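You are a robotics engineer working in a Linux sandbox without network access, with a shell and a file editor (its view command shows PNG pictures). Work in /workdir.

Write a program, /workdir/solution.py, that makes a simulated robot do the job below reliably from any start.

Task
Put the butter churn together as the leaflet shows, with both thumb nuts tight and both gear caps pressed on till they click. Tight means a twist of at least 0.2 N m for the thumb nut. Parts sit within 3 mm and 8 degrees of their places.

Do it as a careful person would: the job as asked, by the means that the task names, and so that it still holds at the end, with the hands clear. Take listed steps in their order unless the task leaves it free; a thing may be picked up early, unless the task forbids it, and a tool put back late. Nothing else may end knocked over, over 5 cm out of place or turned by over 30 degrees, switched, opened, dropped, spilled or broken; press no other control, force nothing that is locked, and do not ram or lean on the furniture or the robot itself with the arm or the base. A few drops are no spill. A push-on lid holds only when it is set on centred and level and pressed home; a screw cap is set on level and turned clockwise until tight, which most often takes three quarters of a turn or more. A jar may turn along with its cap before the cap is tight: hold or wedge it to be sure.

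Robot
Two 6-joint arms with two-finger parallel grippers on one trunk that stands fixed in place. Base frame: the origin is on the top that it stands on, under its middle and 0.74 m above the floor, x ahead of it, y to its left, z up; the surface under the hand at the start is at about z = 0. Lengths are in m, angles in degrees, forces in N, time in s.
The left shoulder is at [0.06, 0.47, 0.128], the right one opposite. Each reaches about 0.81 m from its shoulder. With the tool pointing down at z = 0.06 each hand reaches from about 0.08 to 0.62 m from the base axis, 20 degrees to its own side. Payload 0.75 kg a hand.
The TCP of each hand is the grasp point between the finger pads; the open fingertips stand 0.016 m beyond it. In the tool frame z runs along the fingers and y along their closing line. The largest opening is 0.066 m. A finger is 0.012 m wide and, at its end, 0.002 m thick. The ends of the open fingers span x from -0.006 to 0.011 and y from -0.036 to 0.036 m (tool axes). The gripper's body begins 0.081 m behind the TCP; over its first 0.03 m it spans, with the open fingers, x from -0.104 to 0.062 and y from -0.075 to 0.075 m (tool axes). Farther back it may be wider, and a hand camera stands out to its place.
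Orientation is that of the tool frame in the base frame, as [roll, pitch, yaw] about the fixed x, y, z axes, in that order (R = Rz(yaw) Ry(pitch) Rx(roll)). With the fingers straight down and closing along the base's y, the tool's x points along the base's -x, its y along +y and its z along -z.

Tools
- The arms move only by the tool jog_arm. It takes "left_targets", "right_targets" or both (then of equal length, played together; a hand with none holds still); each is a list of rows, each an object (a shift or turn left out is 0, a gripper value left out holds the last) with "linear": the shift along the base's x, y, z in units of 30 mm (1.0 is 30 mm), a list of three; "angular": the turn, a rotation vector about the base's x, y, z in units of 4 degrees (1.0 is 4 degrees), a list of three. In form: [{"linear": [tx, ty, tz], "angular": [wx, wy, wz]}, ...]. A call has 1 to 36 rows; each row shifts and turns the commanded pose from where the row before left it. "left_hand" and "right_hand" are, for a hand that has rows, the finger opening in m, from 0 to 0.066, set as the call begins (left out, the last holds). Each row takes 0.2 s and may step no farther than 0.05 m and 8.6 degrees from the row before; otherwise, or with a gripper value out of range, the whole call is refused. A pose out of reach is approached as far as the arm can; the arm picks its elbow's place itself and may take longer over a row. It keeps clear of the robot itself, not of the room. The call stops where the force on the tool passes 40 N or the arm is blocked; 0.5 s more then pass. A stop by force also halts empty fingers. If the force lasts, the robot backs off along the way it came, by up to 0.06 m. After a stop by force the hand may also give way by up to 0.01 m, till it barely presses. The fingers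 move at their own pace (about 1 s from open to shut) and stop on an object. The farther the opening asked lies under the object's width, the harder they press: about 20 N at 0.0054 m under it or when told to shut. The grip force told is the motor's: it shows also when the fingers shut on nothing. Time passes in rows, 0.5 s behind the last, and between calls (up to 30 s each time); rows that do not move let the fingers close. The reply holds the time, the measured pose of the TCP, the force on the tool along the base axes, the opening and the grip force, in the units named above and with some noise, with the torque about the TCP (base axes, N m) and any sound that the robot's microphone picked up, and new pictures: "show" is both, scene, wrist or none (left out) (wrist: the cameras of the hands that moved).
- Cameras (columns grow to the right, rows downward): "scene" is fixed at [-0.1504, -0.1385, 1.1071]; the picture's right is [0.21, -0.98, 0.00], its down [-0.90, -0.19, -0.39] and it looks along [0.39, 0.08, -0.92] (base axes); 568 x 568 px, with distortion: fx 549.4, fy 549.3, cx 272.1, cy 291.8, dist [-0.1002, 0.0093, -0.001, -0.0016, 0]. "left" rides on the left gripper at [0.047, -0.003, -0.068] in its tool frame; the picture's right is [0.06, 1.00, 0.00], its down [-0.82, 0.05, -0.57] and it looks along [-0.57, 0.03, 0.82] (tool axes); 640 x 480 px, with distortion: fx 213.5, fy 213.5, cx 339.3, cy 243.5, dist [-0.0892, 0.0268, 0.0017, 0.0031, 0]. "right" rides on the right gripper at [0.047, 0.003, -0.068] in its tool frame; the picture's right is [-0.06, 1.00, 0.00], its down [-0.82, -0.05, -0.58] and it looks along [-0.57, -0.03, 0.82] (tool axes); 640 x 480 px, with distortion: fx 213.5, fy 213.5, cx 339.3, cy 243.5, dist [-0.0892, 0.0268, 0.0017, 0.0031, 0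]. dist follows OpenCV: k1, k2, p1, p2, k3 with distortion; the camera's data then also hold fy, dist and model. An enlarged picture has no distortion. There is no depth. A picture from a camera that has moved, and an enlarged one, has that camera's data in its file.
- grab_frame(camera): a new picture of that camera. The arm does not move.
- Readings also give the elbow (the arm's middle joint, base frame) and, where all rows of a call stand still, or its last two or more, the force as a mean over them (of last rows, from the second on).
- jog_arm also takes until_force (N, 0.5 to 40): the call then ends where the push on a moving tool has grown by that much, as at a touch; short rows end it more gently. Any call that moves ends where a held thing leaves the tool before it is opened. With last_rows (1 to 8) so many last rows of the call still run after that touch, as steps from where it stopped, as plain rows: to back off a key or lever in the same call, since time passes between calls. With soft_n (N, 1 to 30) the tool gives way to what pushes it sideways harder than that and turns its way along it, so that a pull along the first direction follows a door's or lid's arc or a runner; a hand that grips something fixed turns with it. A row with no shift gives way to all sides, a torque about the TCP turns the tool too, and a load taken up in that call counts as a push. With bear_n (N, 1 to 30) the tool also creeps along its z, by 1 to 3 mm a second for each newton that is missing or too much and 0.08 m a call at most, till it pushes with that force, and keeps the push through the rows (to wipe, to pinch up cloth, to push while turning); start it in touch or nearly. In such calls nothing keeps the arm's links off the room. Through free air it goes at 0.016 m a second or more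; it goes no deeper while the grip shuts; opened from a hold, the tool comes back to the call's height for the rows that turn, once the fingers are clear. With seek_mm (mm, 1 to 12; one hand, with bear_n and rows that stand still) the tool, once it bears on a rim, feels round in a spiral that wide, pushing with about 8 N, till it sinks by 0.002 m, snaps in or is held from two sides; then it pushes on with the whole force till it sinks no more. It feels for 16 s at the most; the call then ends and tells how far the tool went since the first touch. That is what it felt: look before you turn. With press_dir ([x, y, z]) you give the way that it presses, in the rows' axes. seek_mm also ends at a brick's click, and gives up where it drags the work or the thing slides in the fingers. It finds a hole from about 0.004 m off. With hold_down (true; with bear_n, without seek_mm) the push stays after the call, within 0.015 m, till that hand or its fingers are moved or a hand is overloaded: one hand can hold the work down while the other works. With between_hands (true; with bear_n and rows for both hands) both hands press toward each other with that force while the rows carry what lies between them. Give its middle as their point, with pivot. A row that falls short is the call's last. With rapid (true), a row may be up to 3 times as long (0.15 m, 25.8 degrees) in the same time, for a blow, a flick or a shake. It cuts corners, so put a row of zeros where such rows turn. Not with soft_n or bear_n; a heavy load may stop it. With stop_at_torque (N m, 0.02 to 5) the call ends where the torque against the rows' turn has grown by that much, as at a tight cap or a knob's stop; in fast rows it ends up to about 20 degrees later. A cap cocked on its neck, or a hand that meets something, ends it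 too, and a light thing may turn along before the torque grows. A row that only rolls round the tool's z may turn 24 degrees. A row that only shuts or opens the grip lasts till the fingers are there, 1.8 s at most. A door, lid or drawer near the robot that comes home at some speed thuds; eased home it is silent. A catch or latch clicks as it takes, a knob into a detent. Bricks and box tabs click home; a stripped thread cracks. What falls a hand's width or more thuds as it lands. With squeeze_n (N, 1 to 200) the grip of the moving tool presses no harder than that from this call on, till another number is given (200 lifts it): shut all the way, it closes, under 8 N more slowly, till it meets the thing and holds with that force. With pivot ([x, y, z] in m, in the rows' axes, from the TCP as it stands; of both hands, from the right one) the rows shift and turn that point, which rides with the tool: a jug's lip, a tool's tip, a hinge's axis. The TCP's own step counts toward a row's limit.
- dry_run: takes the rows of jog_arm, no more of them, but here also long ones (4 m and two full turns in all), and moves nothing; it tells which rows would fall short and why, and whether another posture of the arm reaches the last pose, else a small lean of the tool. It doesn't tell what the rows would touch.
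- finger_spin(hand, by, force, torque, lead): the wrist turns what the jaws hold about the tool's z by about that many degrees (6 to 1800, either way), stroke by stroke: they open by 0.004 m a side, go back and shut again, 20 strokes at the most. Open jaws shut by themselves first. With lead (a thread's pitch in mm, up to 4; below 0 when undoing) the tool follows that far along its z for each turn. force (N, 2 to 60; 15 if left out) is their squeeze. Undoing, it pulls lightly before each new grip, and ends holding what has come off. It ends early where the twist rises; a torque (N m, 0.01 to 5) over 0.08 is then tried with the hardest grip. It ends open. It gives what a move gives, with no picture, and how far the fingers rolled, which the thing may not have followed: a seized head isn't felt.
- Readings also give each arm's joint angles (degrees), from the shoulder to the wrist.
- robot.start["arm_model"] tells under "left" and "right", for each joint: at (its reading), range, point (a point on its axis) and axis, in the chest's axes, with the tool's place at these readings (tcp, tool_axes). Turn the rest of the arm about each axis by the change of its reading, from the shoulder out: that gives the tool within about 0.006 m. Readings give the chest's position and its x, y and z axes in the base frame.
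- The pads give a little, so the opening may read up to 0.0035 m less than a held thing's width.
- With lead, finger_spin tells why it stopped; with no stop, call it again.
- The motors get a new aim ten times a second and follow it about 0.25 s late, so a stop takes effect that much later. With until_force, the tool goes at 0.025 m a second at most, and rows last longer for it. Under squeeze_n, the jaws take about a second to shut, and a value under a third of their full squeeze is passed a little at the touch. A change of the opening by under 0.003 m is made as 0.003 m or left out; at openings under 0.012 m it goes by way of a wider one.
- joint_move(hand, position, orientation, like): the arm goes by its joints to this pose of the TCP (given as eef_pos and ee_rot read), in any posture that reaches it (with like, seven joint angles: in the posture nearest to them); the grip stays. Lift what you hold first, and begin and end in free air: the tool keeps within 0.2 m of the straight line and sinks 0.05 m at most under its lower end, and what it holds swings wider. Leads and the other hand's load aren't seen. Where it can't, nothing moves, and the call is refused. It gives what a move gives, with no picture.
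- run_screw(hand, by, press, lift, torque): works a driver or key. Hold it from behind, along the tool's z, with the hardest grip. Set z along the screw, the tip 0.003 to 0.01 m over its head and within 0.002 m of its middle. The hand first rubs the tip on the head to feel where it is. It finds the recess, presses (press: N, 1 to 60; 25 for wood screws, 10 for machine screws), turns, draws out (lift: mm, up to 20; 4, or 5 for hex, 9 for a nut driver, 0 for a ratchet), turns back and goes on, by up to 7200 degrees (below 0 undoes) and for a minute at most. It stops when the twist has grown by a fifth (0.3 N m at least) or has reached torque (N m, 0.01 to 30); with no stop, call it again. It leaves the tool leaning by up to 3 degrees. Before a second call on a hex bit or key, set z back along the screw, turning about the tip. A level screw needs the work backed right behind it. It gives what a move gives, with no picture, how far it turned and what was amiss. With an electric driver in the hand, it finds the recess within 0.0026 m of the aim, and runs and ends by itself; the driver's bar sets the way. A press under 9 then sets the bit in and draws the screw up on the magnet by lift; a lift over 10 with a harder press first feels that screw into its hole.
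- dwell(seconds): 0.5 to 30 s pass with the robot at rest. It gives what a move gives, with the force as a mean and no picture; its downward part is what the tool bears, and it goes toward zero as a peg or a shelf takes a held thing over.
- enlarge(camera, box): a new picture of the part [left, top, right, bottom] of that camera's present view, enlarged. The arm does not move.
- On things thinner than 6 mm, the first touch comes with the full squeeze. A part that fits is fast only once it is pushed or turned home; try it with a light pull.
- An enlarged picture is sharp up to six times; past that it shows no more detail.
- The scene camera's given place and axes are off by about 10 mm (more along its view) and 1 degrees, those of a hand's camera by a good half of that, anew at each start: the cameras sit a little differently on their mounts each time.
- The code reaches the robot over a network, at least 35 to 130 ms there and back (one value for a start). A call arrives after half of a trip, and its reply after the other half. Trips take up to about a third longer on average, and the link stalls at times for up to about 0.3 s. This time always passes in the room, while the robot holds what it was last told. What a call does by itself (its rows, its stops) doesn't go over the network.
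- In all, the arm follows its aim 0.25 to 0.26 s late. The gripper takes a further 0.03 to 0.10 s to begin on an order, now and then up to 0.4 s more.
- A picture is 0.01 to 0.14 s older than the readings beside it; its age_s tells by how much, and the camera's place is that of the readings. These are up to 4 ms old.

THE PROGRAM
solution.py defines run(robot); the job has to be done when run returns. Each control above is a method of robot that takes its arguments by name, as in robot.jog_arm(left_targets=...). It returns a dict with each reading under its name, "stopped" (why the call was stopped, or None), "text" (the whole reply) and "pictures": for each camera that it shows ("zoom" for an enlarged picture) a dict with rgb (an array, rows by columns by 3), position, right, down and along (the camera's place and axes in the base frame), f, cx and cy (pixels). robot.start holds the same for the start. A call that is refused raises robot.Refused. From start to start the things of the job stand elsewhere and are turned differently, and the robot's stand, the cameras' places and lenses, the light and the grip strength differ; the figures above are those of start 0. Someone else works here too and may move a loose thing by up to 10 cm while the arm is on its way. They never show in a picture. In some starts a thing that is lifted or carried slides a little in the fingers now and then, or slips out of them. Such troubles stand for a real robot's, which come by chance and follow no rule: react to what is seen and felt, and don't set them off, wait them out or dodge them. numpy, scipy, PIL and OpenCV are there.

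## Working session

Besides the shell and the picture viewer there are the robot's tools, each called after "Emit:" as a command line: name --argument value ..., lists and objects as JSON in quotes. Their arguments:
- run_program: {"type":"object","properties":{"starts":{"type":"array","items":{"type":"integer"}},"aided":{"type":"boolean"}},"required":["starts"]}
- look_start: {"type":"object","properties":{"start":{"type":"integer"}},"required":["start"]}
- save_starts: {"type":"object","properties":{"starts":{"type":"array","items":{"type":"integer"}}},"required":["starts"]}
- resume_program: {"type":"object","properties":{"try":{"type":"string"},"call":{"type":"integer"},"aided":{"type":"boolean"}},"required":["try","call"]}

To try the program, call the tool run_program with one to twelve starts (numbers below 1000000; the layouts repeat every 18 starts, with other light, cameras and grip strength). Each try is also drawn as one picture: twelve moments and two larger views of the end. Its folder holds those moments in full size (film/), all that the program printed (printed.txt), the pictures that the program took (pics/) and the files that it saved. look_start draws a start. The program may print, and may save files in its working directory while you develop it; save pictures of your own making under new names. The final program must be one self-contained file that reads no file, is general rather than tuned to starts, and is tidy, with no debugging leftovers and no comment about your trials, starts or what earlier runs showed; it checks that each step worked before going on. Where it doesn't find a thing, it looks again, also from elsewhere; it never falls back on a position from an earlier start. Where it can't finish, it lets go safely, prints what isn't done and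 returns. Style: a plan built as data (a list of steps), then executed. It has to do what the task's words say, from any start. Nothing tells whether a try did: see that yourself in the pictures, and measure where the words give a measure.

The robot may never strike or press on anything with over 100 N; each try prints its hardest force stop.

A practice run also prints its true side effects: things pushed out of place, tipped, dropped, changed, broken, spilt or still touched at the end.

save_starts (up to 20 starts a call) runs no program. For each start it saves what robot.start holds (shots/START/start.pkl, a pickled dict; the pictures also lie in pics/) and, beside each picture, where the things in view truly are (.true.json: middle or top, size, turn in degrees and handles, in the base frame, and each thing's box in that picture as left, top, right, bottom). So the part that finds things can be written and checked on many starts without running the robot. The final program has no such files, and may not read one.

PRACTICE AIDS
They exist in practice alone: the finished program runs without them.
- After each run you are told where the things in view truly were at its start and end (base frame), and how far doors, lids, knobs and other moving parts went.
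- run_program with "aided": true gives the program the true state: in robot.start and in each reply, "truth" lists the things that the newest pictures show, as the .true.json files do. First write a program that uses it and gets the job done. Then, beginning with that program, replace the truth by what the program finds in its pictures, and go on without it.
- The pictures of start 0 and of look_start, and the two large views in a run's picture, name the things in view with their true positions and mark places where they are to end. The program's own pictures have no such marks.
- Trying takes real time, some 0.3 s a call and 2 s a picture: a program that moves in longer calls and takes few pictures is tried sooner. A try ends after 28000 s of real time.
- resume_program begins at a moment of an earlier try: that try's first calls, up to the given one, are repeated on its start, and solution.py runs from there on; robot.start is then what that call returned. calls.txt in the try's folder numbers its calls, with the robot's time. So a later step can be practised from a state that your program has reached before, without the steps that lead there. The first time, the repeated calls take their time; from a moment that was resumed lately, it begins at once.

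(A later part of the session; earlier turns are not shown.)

View /tmp/m0.png

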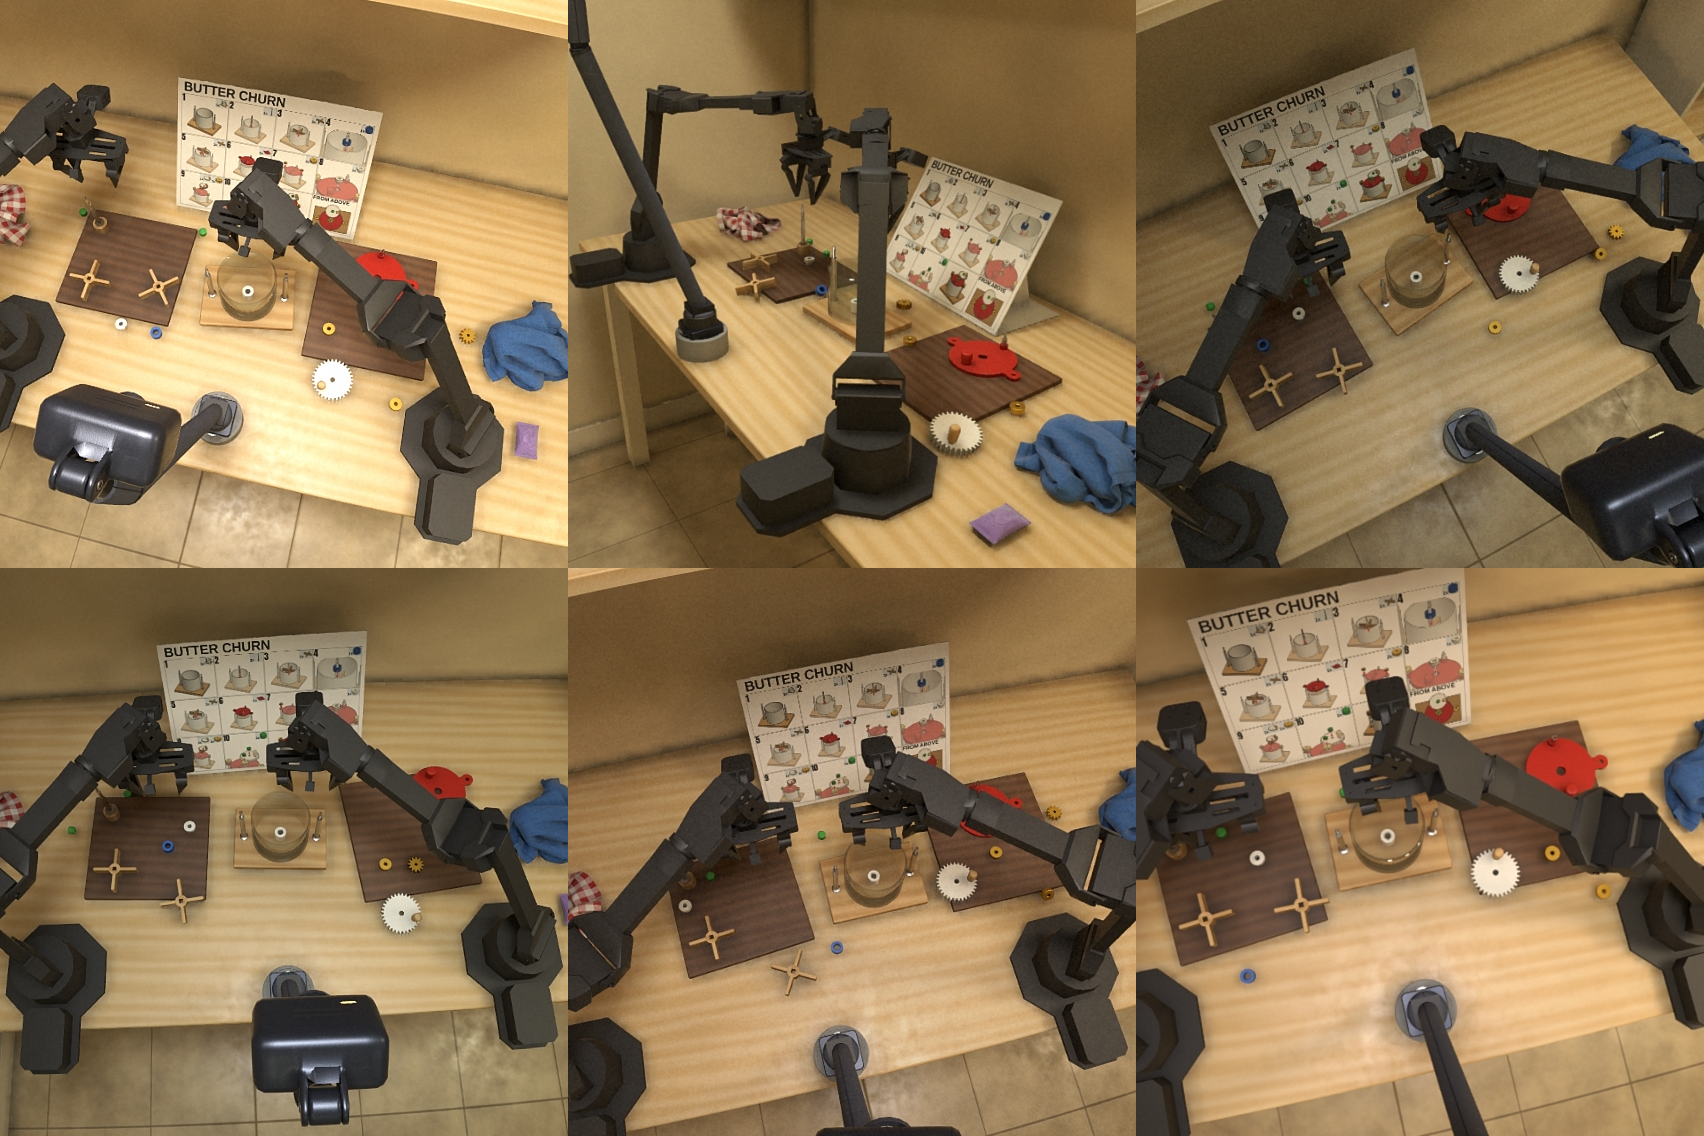

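View /tmp/m1.png

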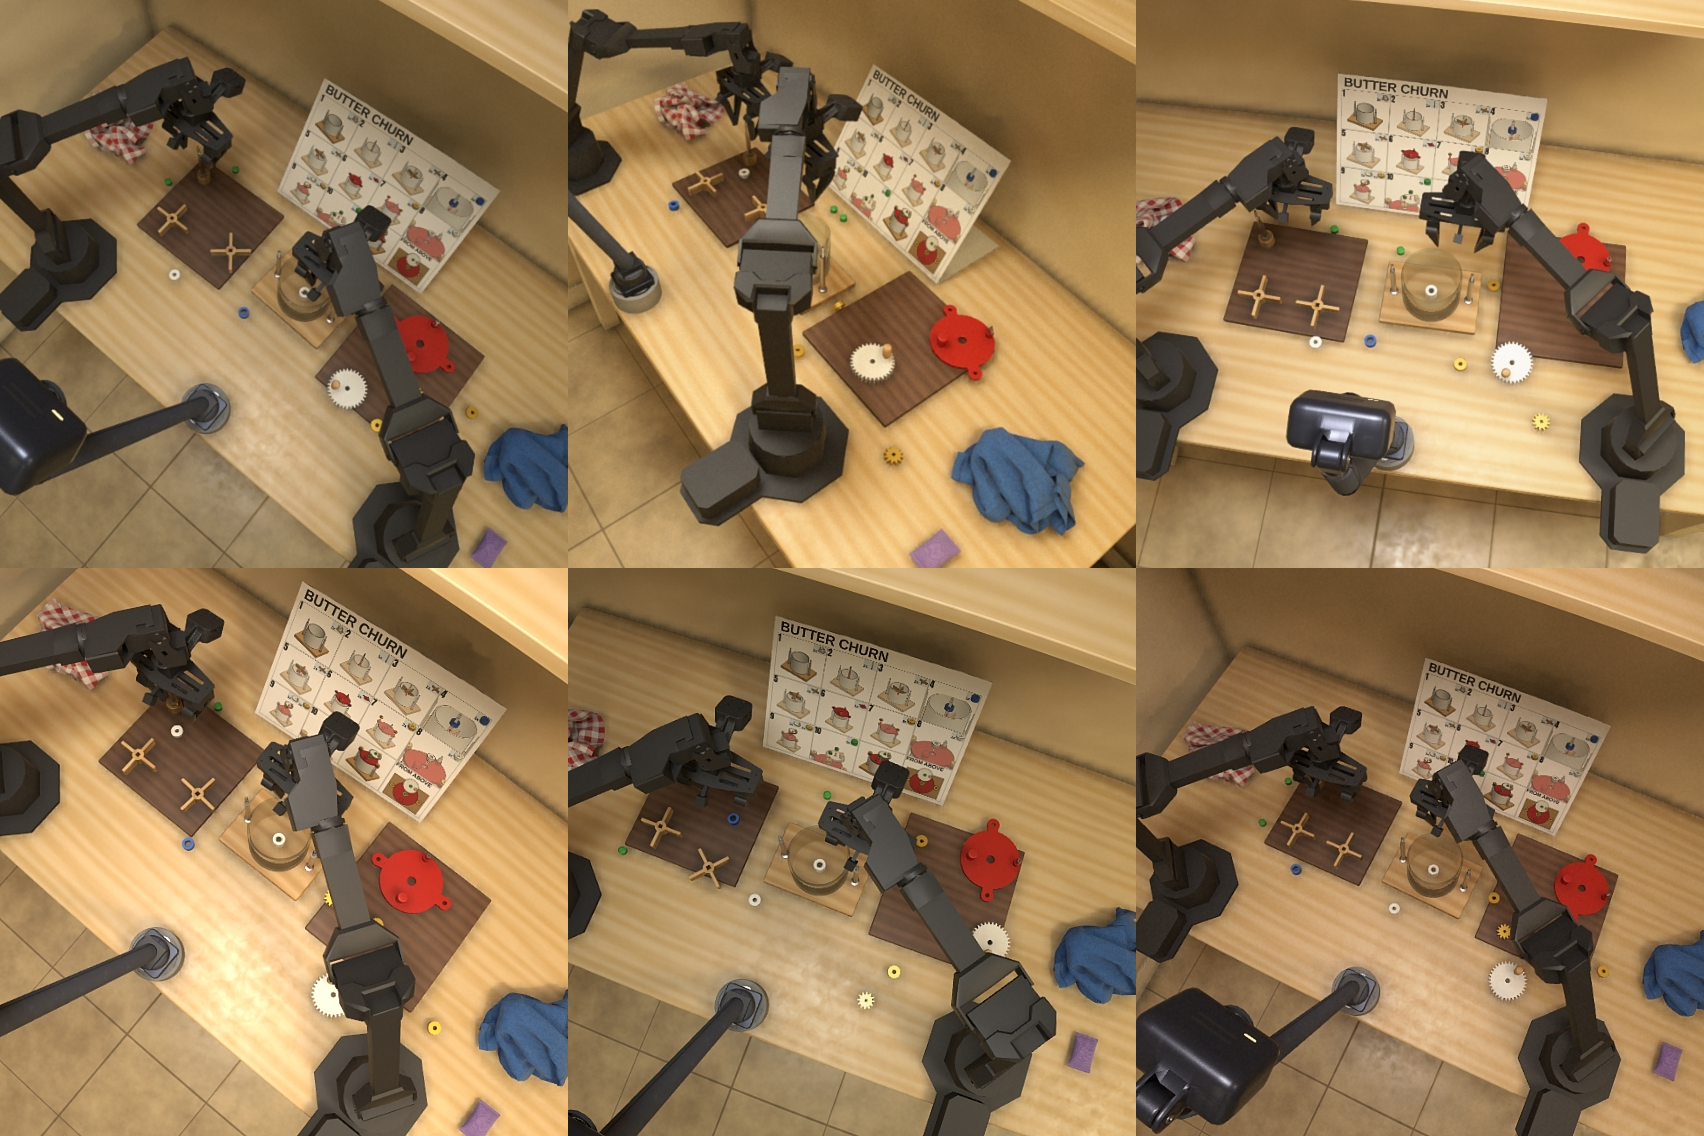

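View /tmp/m2.png

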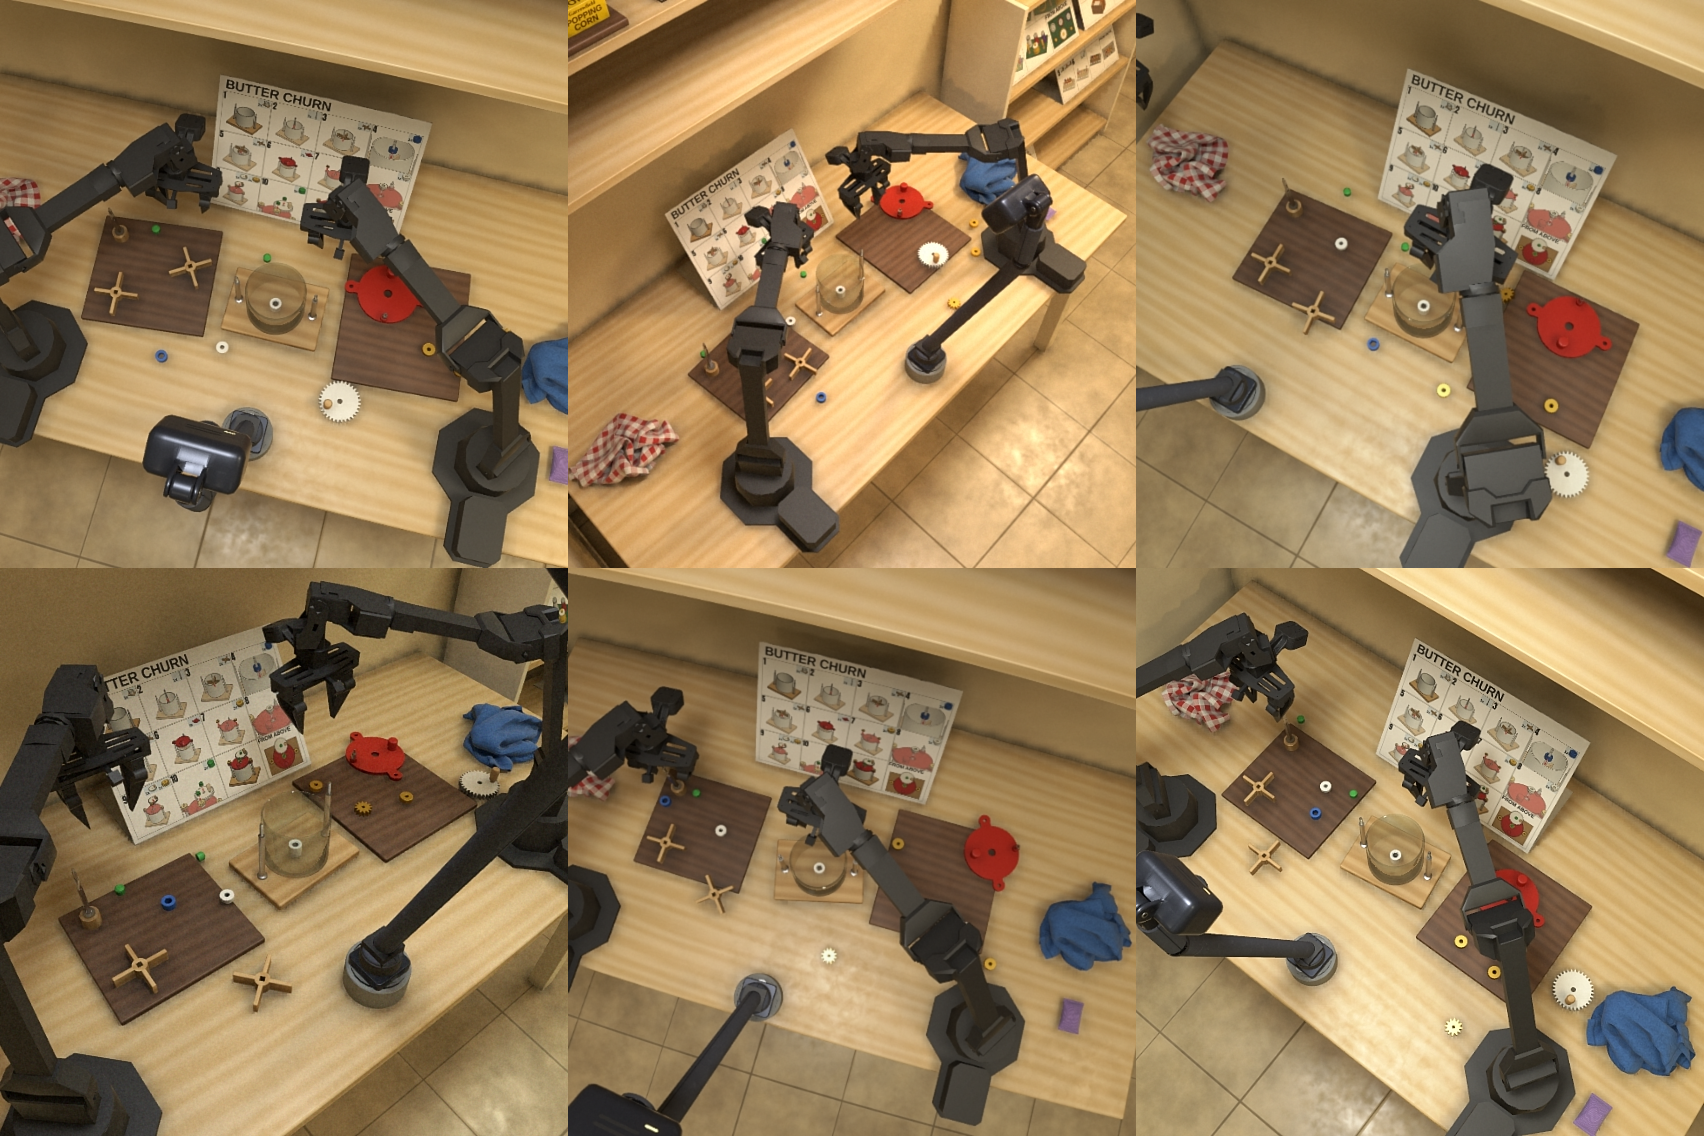

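```bash
cd /workdir; cat > /tmp/a.py <<'E'
import pickle, json, numpy as np
for i in range(14,18):
    t=json.load(open(f'shots/{i}/pics/000_scene.true.json'))
    print(i)
    for x in t['things']: 
        if 'size' in x: print('   ',x['name'],x['centre'],x['yaw'],x['tilt'])
        else: print(x)
for i in range(18):
    s=pickle.load(open(f'shots/{i}/start.pkl','rb'))
    p=s['pictures']
    print(i,s['left_eef_pos'],s['right_eef_pos'],s['chest position'],s['arm_model']['left']['point'][1],s['arm_model']['right']['point'][1],p['scene']['position'],p['scene']['f'],p['left']['f'],p['right']['f'],p['left']['cx'],p['left']['cy'],p['left']['dist'])
E
python3 /tmp/a.py
cat > solution.py <<'E'
import numpy as np
from PIL import Image
def run(robot):
    s=robot.start
    r=robot.jog_arm(right_targets=[{"linear":[0,-1,0.2]}]*10,left_targets=[{"linear":[0,0,0]}]*10,show="both")
    print(r['text'])
    x0,y0,x1,y1=170,70,390,245
    r=robot.enlarge(camera="scene",box=[x0,y0,x1,y1]); print(r['text']); print({k:v for k,v in r['pictures']['zoom'].items() if k!='rgb'}, r['pictures']['zoom']['rgb'].shape)
    for bx in ([175,85,280,165],[275,95,385,180],[172,140,280,225],[265,160,375,245]):
        robot.enlarge(camera="scene",box=bx)
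    for bx in ([195,240,305,340],[340,235,440,320],[300,345,370,410],[60,190,130,250]):
        robot.enlarge(camera="scene",box=bx)
E
```

```text
14
    churn stand [0.318, -0.24, 0.072] -90.0 0
    dasher shaft [0.394, 0.112, 0.081] -88.0 0
    churn paddle [0.26, 0.086, 0.023] -88.0 0
    churn paddle [0.21, -0.048, 0.023] 97.0 0
    paddle spacer [0.211, -0.183, 0.007] -24.0 0
    churn lid [0.423, -0.515, 0.031] -90.0 0
    shaft bushing [0.368, -0.021, 0.02] 169.0 0
    small gear [0.426, -0.376, 0.014] -51.0 30
    crank wheel [0.156, -0.624, 0.023] 61.0 0
    gear cap [0.49, 0.038, 0.007] 97.0 0
    thumb nut [0.257, -0.545, 0.019] 160.0 0
    gear cap [0.43, -0.139, 0.007] 170.0 0
    thumb nut [0.192, -0.349, 0.007] -104.0 0
{'name': 'napkin', 'centre': [0.383, 0.41, 0.022], 'corners': [[0.315, 0.432, 0.061], [0.328, 0.299, 0.007], [0.477, 0.356, 0.013], [0.438, 0.535, 0.01]], 'top_z': 0.068, 'own_corners': [[0.382, 0.304, 0.001], [0.323, 0.372, 0.001], [0.45, 0.489, 0.001], [0.407, 0.415, 0.043]], 'lies_open': 0.23, 'box': [9, 122, 93, 203]}
    lid board [0.358, -0.515, 0.006] -90.0 0
    churn leaflet [0.603, -0.24, 0.133] -90.0 0
15
    churn stand [0.274, -0.056, 0.072] -85.0 0
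    dasher shaft [0.358, 0.305, 0.081] -91.0 0
    churn paddle [0.222, 0.285, 0.023] -91.0 0
    churn paddle [0.097, 0.145, 0.011] 40.0 0
    paddle spacer [0.312, 0.184, 0.019] 34.0 0
    churn lid [0.404, -0.379, 0.031] -10.0 0
    shaft bushing [0.262, 0.098, 0.02] -84.0 0
    small gear [0.29, -0.239, 0.018] -5.0 0
    crank wheel [0.209, -0.498, 0.023] -119.0 0
    gear cap [0.389, 0.237, 0.019] 62.0 0
    thumb nut [0.261, -0.329, 0.019] 75.0 0
    gear cap [0.381, 0.078, 0.008] 177.0 87
    thumb nut [0.396, -0.207, 0.019] 107.0 0
    dasher board [0.282, 0.221, 0.018] -91.0 0
    lid board [0.308, -0.315, 0.006] -90.0 0
    churn leaflet [0.575, -0.052, 0.133] -91.0 0
16
    churn stand [0.303, -0.047, 0.072] -77.0 0
    dasher shaft [0.402, 0.326, 0.081] -91.0 0
    churn paddle [0.267, 0.307, 0.023] -91.0 0
    churn paddle [0.187, 0.162, 0.019] 38.0 13
    paddle spacer [0.364, 0.347, 0.019] -151.0 0
    churn lid [0.451, -0.417, 0.031] -156.0 0
    shaft bushing [0.33, 0.196, 0.02] -91.0 0
    small gear [0.126, -0.12, 0.006] -179.0 0
    crank wheel [0.244, -0.369, 0.035] -123.0 0
    gear cap [0.403, 0.283, 0.019] 60.0 0
    thumb nut [0.203, -0.468, 0.007] -3.0 0
    gear cap [0.484, 0.327, 0.007] 66.0 0
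    thumb nut [0.41, -0.203, 0.019] -107.0 0
    dasher board [0.326, 0.243, 0.018] -91.0 0
    churn leaflet [0.621, -0.031, 0.133] -90.0 0
    lid board [0.358, -0.315, 0.006] -90.0 0
17
    churn stand [0.278, 0.0, 0.072] -81.0 0
    dasher shaft [0.363, 0.37, 0.081] -90.0 0
    churn paddle [0.228, 0.348, 0.023] -90.0 0
    churn paddle [0.113, 0.231, 0.011] 0.0 0
    paddle spacer [0.258, 0.208, 0.019] 125.0 0
    churn lid [0.352, -0.241, 0.031] 86.0 0
    shaft bushing [0.322, 0.232, 0.02] -157.0 0
    small gear [0.065, -0.307, 0.006] -121.0 0
    crank wheel [0.271, -0.457, 0.023] -170.0 0
    gear cap [0.432, 0.404, 0.007] 153.0 0
    thumb nut [0.213, -0.218, 0.019] -4.0 0
    gear cap [0.347, 0.173, 0.019] 20.0 0
    thumb nut [0.201, -0.309, 0.019] 11.0 0
    churn leaflet [0.562, -0.006, 0.133] -90.0 0
    dasher board [0.288, 0.285, 0.018] -90.0 0
    lid board [0.308, -0.265, 0.006] -90.0 0
0 [0.3452, 0.3017, 0.2666] [0.2871, -0.019, 0.2268] [-0.0001, 0.0002, 0.1279] [0.06, 0.47, 0.0] [0.06, -0.47, 0.0] [-0.1504 -0.1385  1.1071] 549.4 213.5 213.5 339.3 243.5 [-0.0892  0.0268  0.0017  0.0031  0.    ]
1 [0.3206, 0.149, 0.2284] [0.3398, -0.0904, 0.2273] [-0.0001, 0.0001, 0.1278] [0.06, 0.47, 0.0] [0.06, -0.47, 0.0] [-0.4286 -1.1313  0.6762] 705.8 213.5 213.5 339.3 243.5 [-0.0892  0.0268  0.0017  0.0031  0.    ]
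2 [0.3239, 0.1405, 0.2282] [0.3235, -0.1397, 0.2285] [-0.0001, -0.0001, 0.128] [0.06, 0.47, 0.0] [0.06, -0.47, 0.0] [-0.0607  0.1487  1.0664] 548.1 213.5 213.5 339.3 243.5 [-0.0892  0.0268  0.0017  0.0031  0.    ]
3 [0.3552, 0.2203, 0.2286] [0.3471, -0.0534, 0.2267] [0.0001, -0.0002, 0.128] [0.06, 0.47, 0.0] [0.06, -0.47, 0.0] [-0.127   0.0309  1.1252] 555.0 213.5 213.5 339.3 243.5 [-0.0892  0.0268  0.0017  0.0031  0.    ]
4 [0.3456, 0.0702, 0.2267] [0.316, -0.1565, 0.2493] [-0.0001, 0.0001, 0.1281] [0.06, 0.47, 0.0] [0.06, -0.47, 0.0] [-0.0587 -0.002   1.0686] 539.6 213.5 213.5 339.3 243.5 [-0.0892  0.0268  0.0017  0.0031  0.    ]
5 [0.2803, 0.2167, 0.3077] [0.2865, -0.025, 0.2633] [-0.0001, -0.0, 0.128] [0.06, 0.47, 0.0] [0.06, -0.47, 0.0] [0.0312 0.0455 1.0585] 611.1 213.5 213.5 339.3 243.5 [-0.0892  0.0268  0.0017  0.0031  0.    ]
6 [0.3425, 0.2823, 0.2806] [0.2775, -0.0756, 0.2739] [-0.0, 0.0002, 0.1279] [0.06, 0.47, 0.0] [0.06, -0.47, 0.0] [-0.0079 -0.1725  1.0933] 509.2 213.5 213.5 339.3 243.5 [-0.0892  0.0268  0.0017  0.0031  0.    ]
7 [0.3411, 0.0895, 0.2272] [0.2686, -0.231, 0.3245] [-0.0001, 0.0, 0.128] [0.06, 0.47, 0.0] [0.06, -0.47, 0.0] [-0.2045 -0.9627  1.0811] 675.7 213.5 213.5 339.3 243.5 [-0.0892  0.0268  0.0017  0.0031  0.    ]
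8 [0.3521, 0.2247, 0.229] [0.3431, -0.0779, 0.2273] [-0.0001, -0.0, 0.128] [0.06, 0.47, 0.0] [0.06, -0.47, 0.0] [-0.2733 -0.106   1.3794] 712.3 213.5 213.5 339.3 243.5 [-0.0892  0.0268  0.0017  0.0031  0.    ]
9 [0.3567, 0.2178, 0.2291] [0.3467, -0.0569, 0.2273] [-0.0001, -0.0002, 0.128] [0.06, 0.47, 0.0] [0.06, -0.47, 0.0] [ 0.084  -0.2054  1.0733] 555.3 213.5 213.5 339.3 243.5 [-0.0892  0.0268  0.0017  0.0031  0.    ]
10 [0.3292, 0.1297, 0.2564] [0.325, -0.1346, 0.228] [0.0001, -0.0002, 0.128] [0.06, 0.47, 0.0] [0.06, -0.47, 0.0] [ 0.0628 -0.1579  1.1268] 540.9 213.5 213.5 339.3 243.5 [-0.0892  0.0268  0.0017  0.0031  0.    ]
11 [0.3061, 0.1773, 0.2613] [0.347, -0.0568, 0.2271] [0.0001, -0.0, 0.1281] [0.06, 0.47, 0.0] [0.06, -0.47, 0.0] [-0.0368 -0.143   1.0838] 484.1 213.5 213.5 339.3 243.5 [-0.0892  0.0268  0.0017  0.0031  0.    ]
12 [0.361, 0.2101, 0.2288] [0.3371, -0.1015, 0.2526] [0.0001, -0.0, 0.1279] [0.06, 0.47, 0.0] [0.06, -0.47, 0.0] [-0.1957 -0.0812  1.4198] 712.3 213.5 213.5 339.3 243.5 [-0.0892  0.0268  0.0017  0.0031  0.    ]
13 [0.3225, 0.1433, 0.2284] [0.3282, -0.1267, 0.228] [-0.0, 0.0001, 0.128] [0.06, 0.47, 0.0] [0.06, -0.47, 0.0] [-0.4709  0.7455  1.5401] 712.3 213.5 213.5 339.3 243.5 [-0.0892  0.0268  0.0017  0.0031  0.    ]
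14 [0.3946, 0.4689, 0.202] [0.2885, -0.3036, 0.3492] [0.0, -0.0001, 0.128] [0.06, 0.47, 0.0] [0.06, -0.47, 0.0] [-0.0342 -0.411   1.1431] 585.4 213.5 213.5 339.3 243.5 [-0.0892  0.0268  0.0017  0.0031  0.    ]
15 [0.351, 0.2272, 0.2292] [0.3248, -0.1365, 0.2513] [-0.0001, 0.0, 0.128] [0.06, 0.47, 0.0] [0.06, -0.47, 0.0] [-0.2977  0.4116  0.803 ] 597.2 213.5 213.5 339.3 243.5 [-0.0892  0.0268  0.0017  0.0031  0.    ]
16 [0.3724, 0.2693, 0.2292] [0.3468, -0.0544, 0.227] [0.0001, -0.0001, 0.1279] [0.06, 0.47, 0.0] [0.06, -0.47, 0.0] [ 0.0666 -0.1477  1.1607] 518.0 213.5 213.5 339.3 243.5 [-0.0892  0.0268  0.0017  0.0031  0.    ]
17 [0.2851, 0.3074, 0.3169] [0.3486, -0.0454, 0.2267] [0.0001, -0.0001, 0.128] [0.06, 0.47, 0.0] [0.06, -0.47, 0.0] [-0.1912 -0.3891  1.4385] 712.3 213.5 213.5 339.3 243.5 [-0.0892  0.0268  0.0017  0.0031  0.    ]
```

Emit:
run_program --starts '[0]' --aided true

```text
start 0: the program ran to its end; ended at 4 s after 10 calls; force stops 0; side effects: none; picture: runs/002_start0/film.png
truly, at the start (base frame, m): churn stand middle [0.27, 0.002, 0.072], turned -81.0 degrees; dasher shaft middle [0.363, 0.37, 0.081], turned -90.0 degrees; churn paddle middle [0.228, 0.348, 0.023], turned -90.0 degrees; churn paddle middle [0.243, 0.194, 0.023], turned -140.0 degrees; paddle spacer middle [0.148, 0.175, 0.007], turned 23.0 degrees; churn lid middle [0.373, -0.265, 0.031], turned -90.0 degrees; shaft bushing middle [0.149, 0.253, 0.008], turned -172.0 degrees; small gear middle [0.287, -0.478, 0.006], turned -156.0 degrees; crank wheel middle [0.126, -0.208, 0.029], turned 130.0 degrees; gear cap middle [0.405, 0.142, 0.007], turned -63.0 degrees; thumb nut middle [0.107, -0.344, 0.007], turned 23.0 degrees; gear cap middle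 [0.395, 0.432, 0.007], turned 152.0 degrees; thumb nut middle [0.232, -0.181, 0.019], turned -153.0 degrees; dasher board middle [0.288, 0.285, 0.018], turned -90.0 degrees; churn leaflet middle [0.558, 0.012, 0.133], turned -90.0 degrees; lid board middle [0.308, -0.265, 0.006], turned -90.0 degrees
truly, at the end (base frame, m): churn stand middle [0.27, 0.002, 0.072], turned -81.0 degrees; dasher shaft middle [0.363, 0.37, 0.081], turned -90.0 degrees; churn paddle middle [0.228, 0.348, 0.023], turned -90.0 degrees; churn paddle middle [0.243, 0.194, 0.023], turned -140.0 degrees; paddle spacer middle [0.148, 0.175, 0.007], turned 23.0 degrees; churn lid middle [0.373, -0.265, 0.031], turned -90.0 degrees; shaft bushing middle [0.149, 0.253, 0.008], turned -172.0 degrees; small gear middle [0.287, -0.478, 0.006], turned -156.0 degrees; crank wheel middle [0.126, -0.208, 0.029], turned 130.0 degrees; gear cap middle [0.405, 0.142, 0.007], turned -63.0 degrees; thumb nut middle [0.107, -0.344, 0.007], turned 23.0 degrees; gear cap middle [0.395, 0.432, 0.007], turned 152.0 degrees; thumb nut middle [0.232, -0.181, 0.019], turned -153.0 degrees; dasher board middle [0.288, 0.285, 0.018], turned -90.0 degrees; lid board middle [0.308, -0.265, 0.006], turned -90.0 degrees; churn leaflet middle [0.558, 0.012, 0.133], turned -90.0 degrees
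clock: 2.6
left_eef_pos: [0.3451, 0.3012, 0.2667]
left_ee_rot: [179.5, -1.1, 179.9]
left_wrist_force: [-0.6, 0.2, -0.6]
left_wrist_torque: [0.02, 0.0, 0.0]
left_opening: 0.066
left_grip_force: 0.0
left_joint angles: [30.5, -4.2, 0.0, 87.5, 0.1, 97.9, 30.4]
left_elbow: [0.092, 0.451, 0.4319]
right_eef_pos: [0.2885, -0.3169, 0.2931]
right_ee_rot: [-179.5, -0.6, -179.7]
right_wrist_force: [2.3, 0.9, 2.0]
right_wrist_torque: [-0.02, -0.02, -0.05]
right_opening: 0.066
right_grip_force: 0.0
right_joint angles: [33.9, -14.2, 0.0, 92.8, -0.1, 102.3, 33.5]
right_elbow: [0.0469, -0.4789, 0.4327]
left joints allow a turn about the tool's z of: [200.0, -140.0]
right joints allow a turn about the tool's z of: [140.0, -200.0]
chest position: [-0.0001, 0.0002, 0.1279]
chest axes: [[1.0, 0.0, 0.0], [0.0, 1.0, 0.0], [0.0, 0.0, 1.0]]
2.53 times; it has an f, cx and cy of its own
{'position': array([-0.1504, -0.1385,  1.1071]), 'right': array([ 0.2081, -0.9781,  0.    ]), 'down': array([-0.8991, -0.1913, -0.3936]), 'along': array([ 0.385 ,  0.0819, -0.9193]), 'f': 1389.7, 'cx': 262.6, 'cy': 629.6, 'age_s': 0.095} (568, 568, 3)
```

```bash
cd /workdir; ls -R runs/002_start0; cat runs/002_start0/calls.txt; cat > /tmp/mont.py <<'E'
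import sys
from PIL import Image
out=sys.argv[1]; cols=int(sys.argv[2]); sc=float(sys.argv[3]); fs=sys.argv[4:]
ims=[Image.open(f).convert('RGB') for f in fs]
ims=[i.resize((int(i.width*sc),int(i.height*sc)),Image.LANCZOS) for i in ims]
w=max(i.width for i in ims); h=max(i.height for i in ims)
W=Image.new('RGB',(w*cols,h*((len(ims)+cols-1)//cols)))
for j,i in enumerate(ims): W.paste(i,(w*(j%cols),h*(j//cols)))
W.save(out)
E
mkdir -p tools; cp /tmp/mont.py tools/; cd runs/002_start0/pics; Z=($(ls *zoom*.png)); python3 /tmp/mont.py /tmp/m0.png 2 1.4 ${Z[@]:1:4};  python3 /tmp/mont.py /tmp/m1.png 2 1 ${Z[@]:5:4}
```

```text
runs/002_start0:
calls.txt
film
film.png
pics
printed.txt
solution.py

runs/002_start0/film:
00_0s.png
01_0s.png
02_0s.png
03_3s.png
04_3s.png
05_3s.png
06_3s.png
07_3s.png
08_3s.png
09_4s.png
10_4s.png
11_4s.png

runs/002_start0/pics:
000_left.json
000_left.png
000_right.json
000_right.png
000_scene.json
000_scene.png
001_left.json
001_left.png
001_right.json
001_right.png
001_scene.json
001_scene.png
002_zoom.json
002_zoom.png
003_zoom.json
003_zoom.png
004_zoom.json
004_zoom.png
005_zoom.json
005_zoom.png
006_zoom.json
006_zoom.png
007_zoom.json
007_zoom.png
008_zoom.json
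008_zoom.png
009_zoom.json
009_zoom.png
010_zoom.json
010_zoom.png
1 2.6 s jog_arm
2 2.7 s enlarge
3 2.8 s enlarge
4 2.9 s enlarge
5 3.0 s enlarge
6 3.1 s enlarge
7 3.2 s enlarge
8 3.4 s enlarge
9 3.5 s enlarge
10 3.6 s enlarge
```

View /tmp/m0.png

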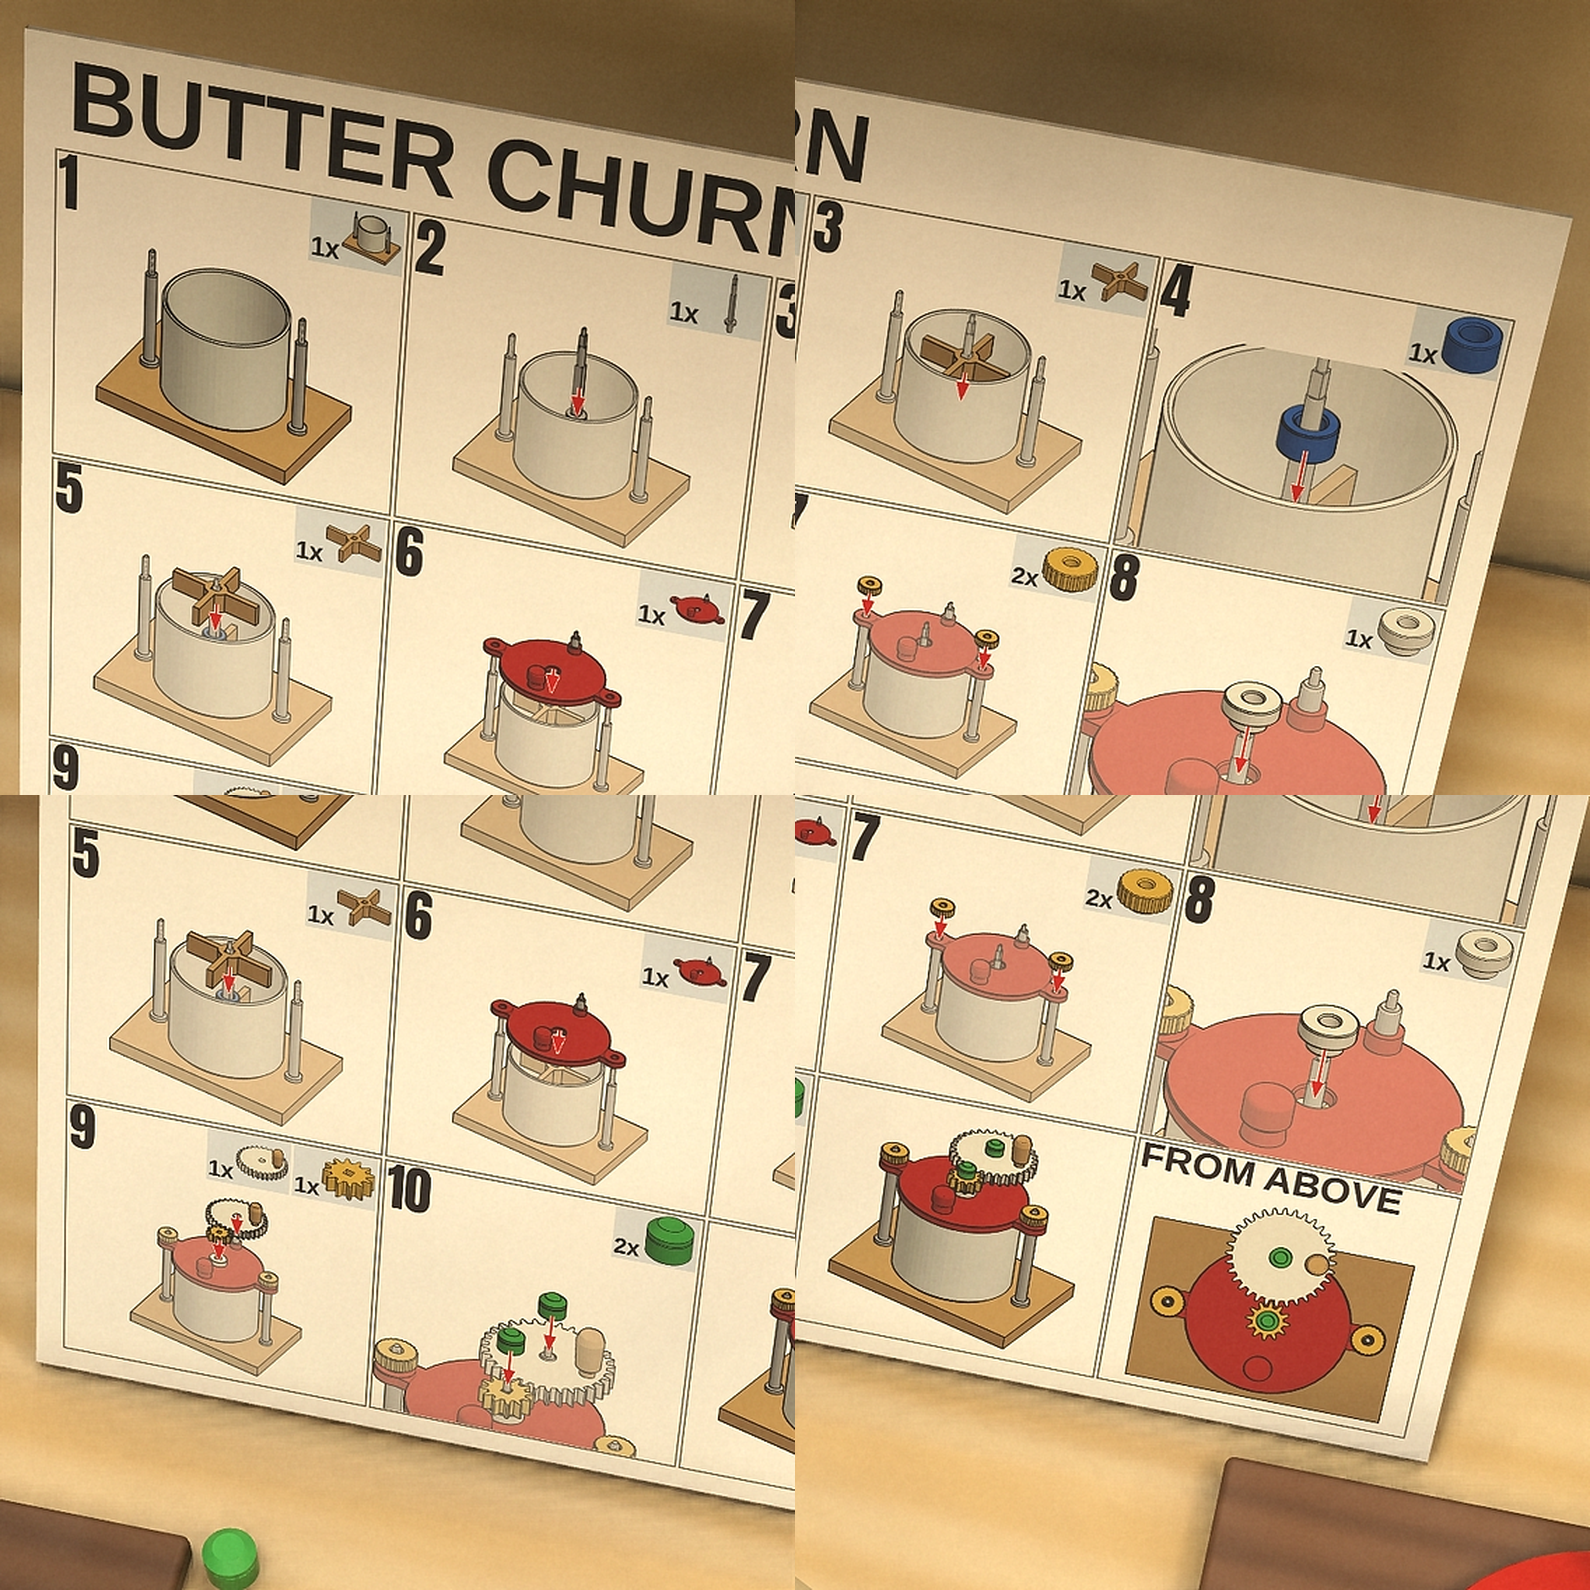

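View /tmp/m1.png

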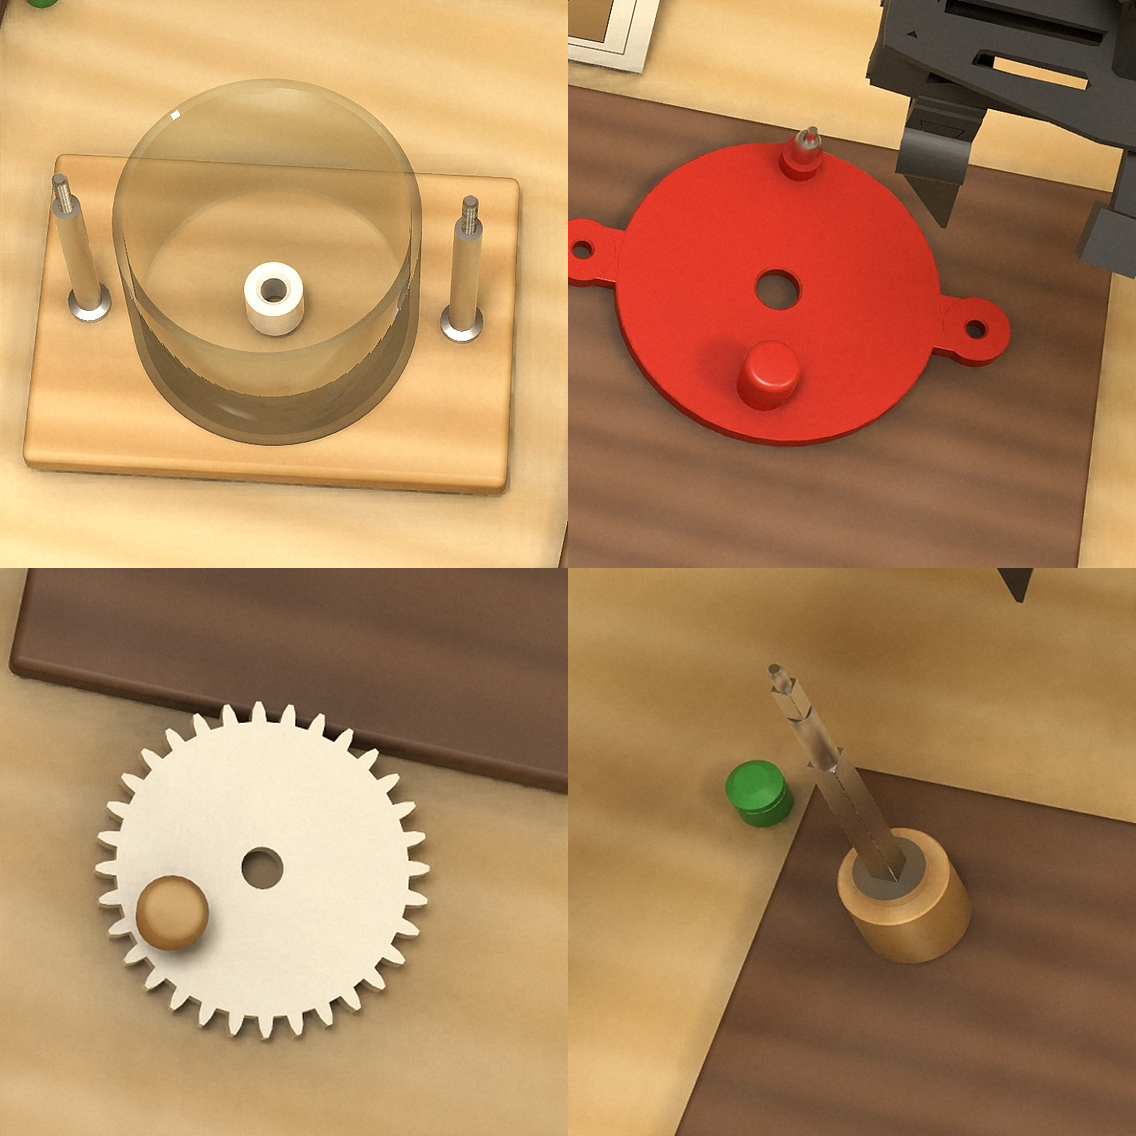

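View /workdir/runs/002_start0/film.png

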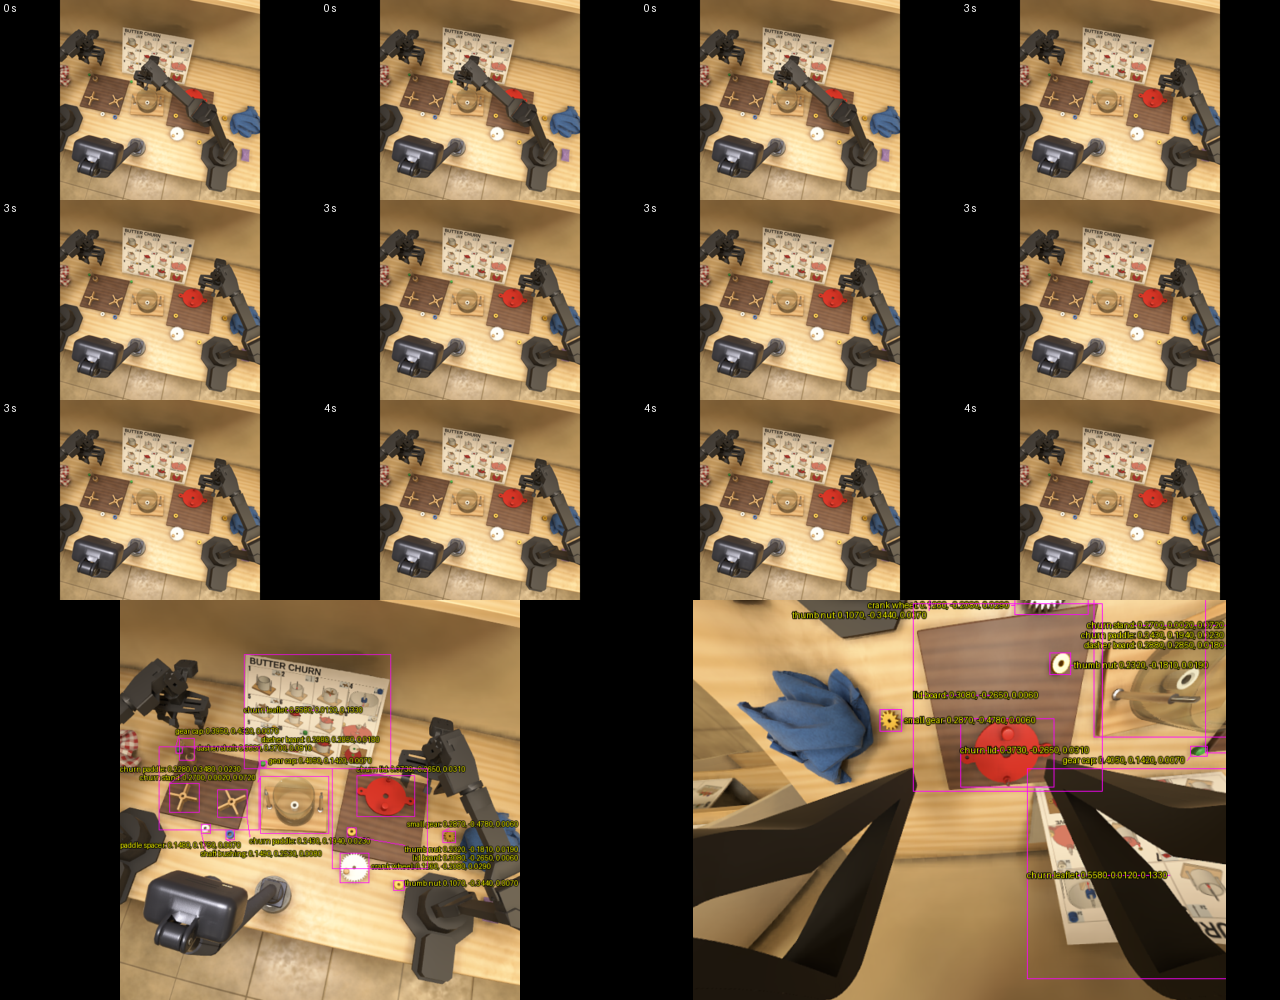

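```bash
cd /workdir; cat shots/0/pics/000_right.true.json | head -c 600
```

```text
{"time_s": 0.0, "things": [{"name": "churn stand", "centre": [0.27, 0.002, 0.072], "size": [0.2, 0.14, 0.144], "yaw": -81.0, "tilt": 0, "foot_top_z": [0.0, 0.144], "box": [249, 17, 501, 212]}, {"name": "dasher shaft", "centre": [0.363, 0.37, 0.081], "size": [0.021, 0.021, 0.13], "yaw": -90.0, "tilt": 0, "foot_top_z": [0.016, 0.146], "box": [645, 164, 787, 206]}, {"name": "churn paddle", "centre": [0.228, 0.348, 0.023], "size": [0.092, 0.092, 0.022], "yaw": -90.0, "tilt": 0, "foot_top_z": [0.012, 0.034], "box": [670, -83, 872, 91]}, {"name": "churn paddle", "centre": [0.243, 0.194, 0.023], "siz
```

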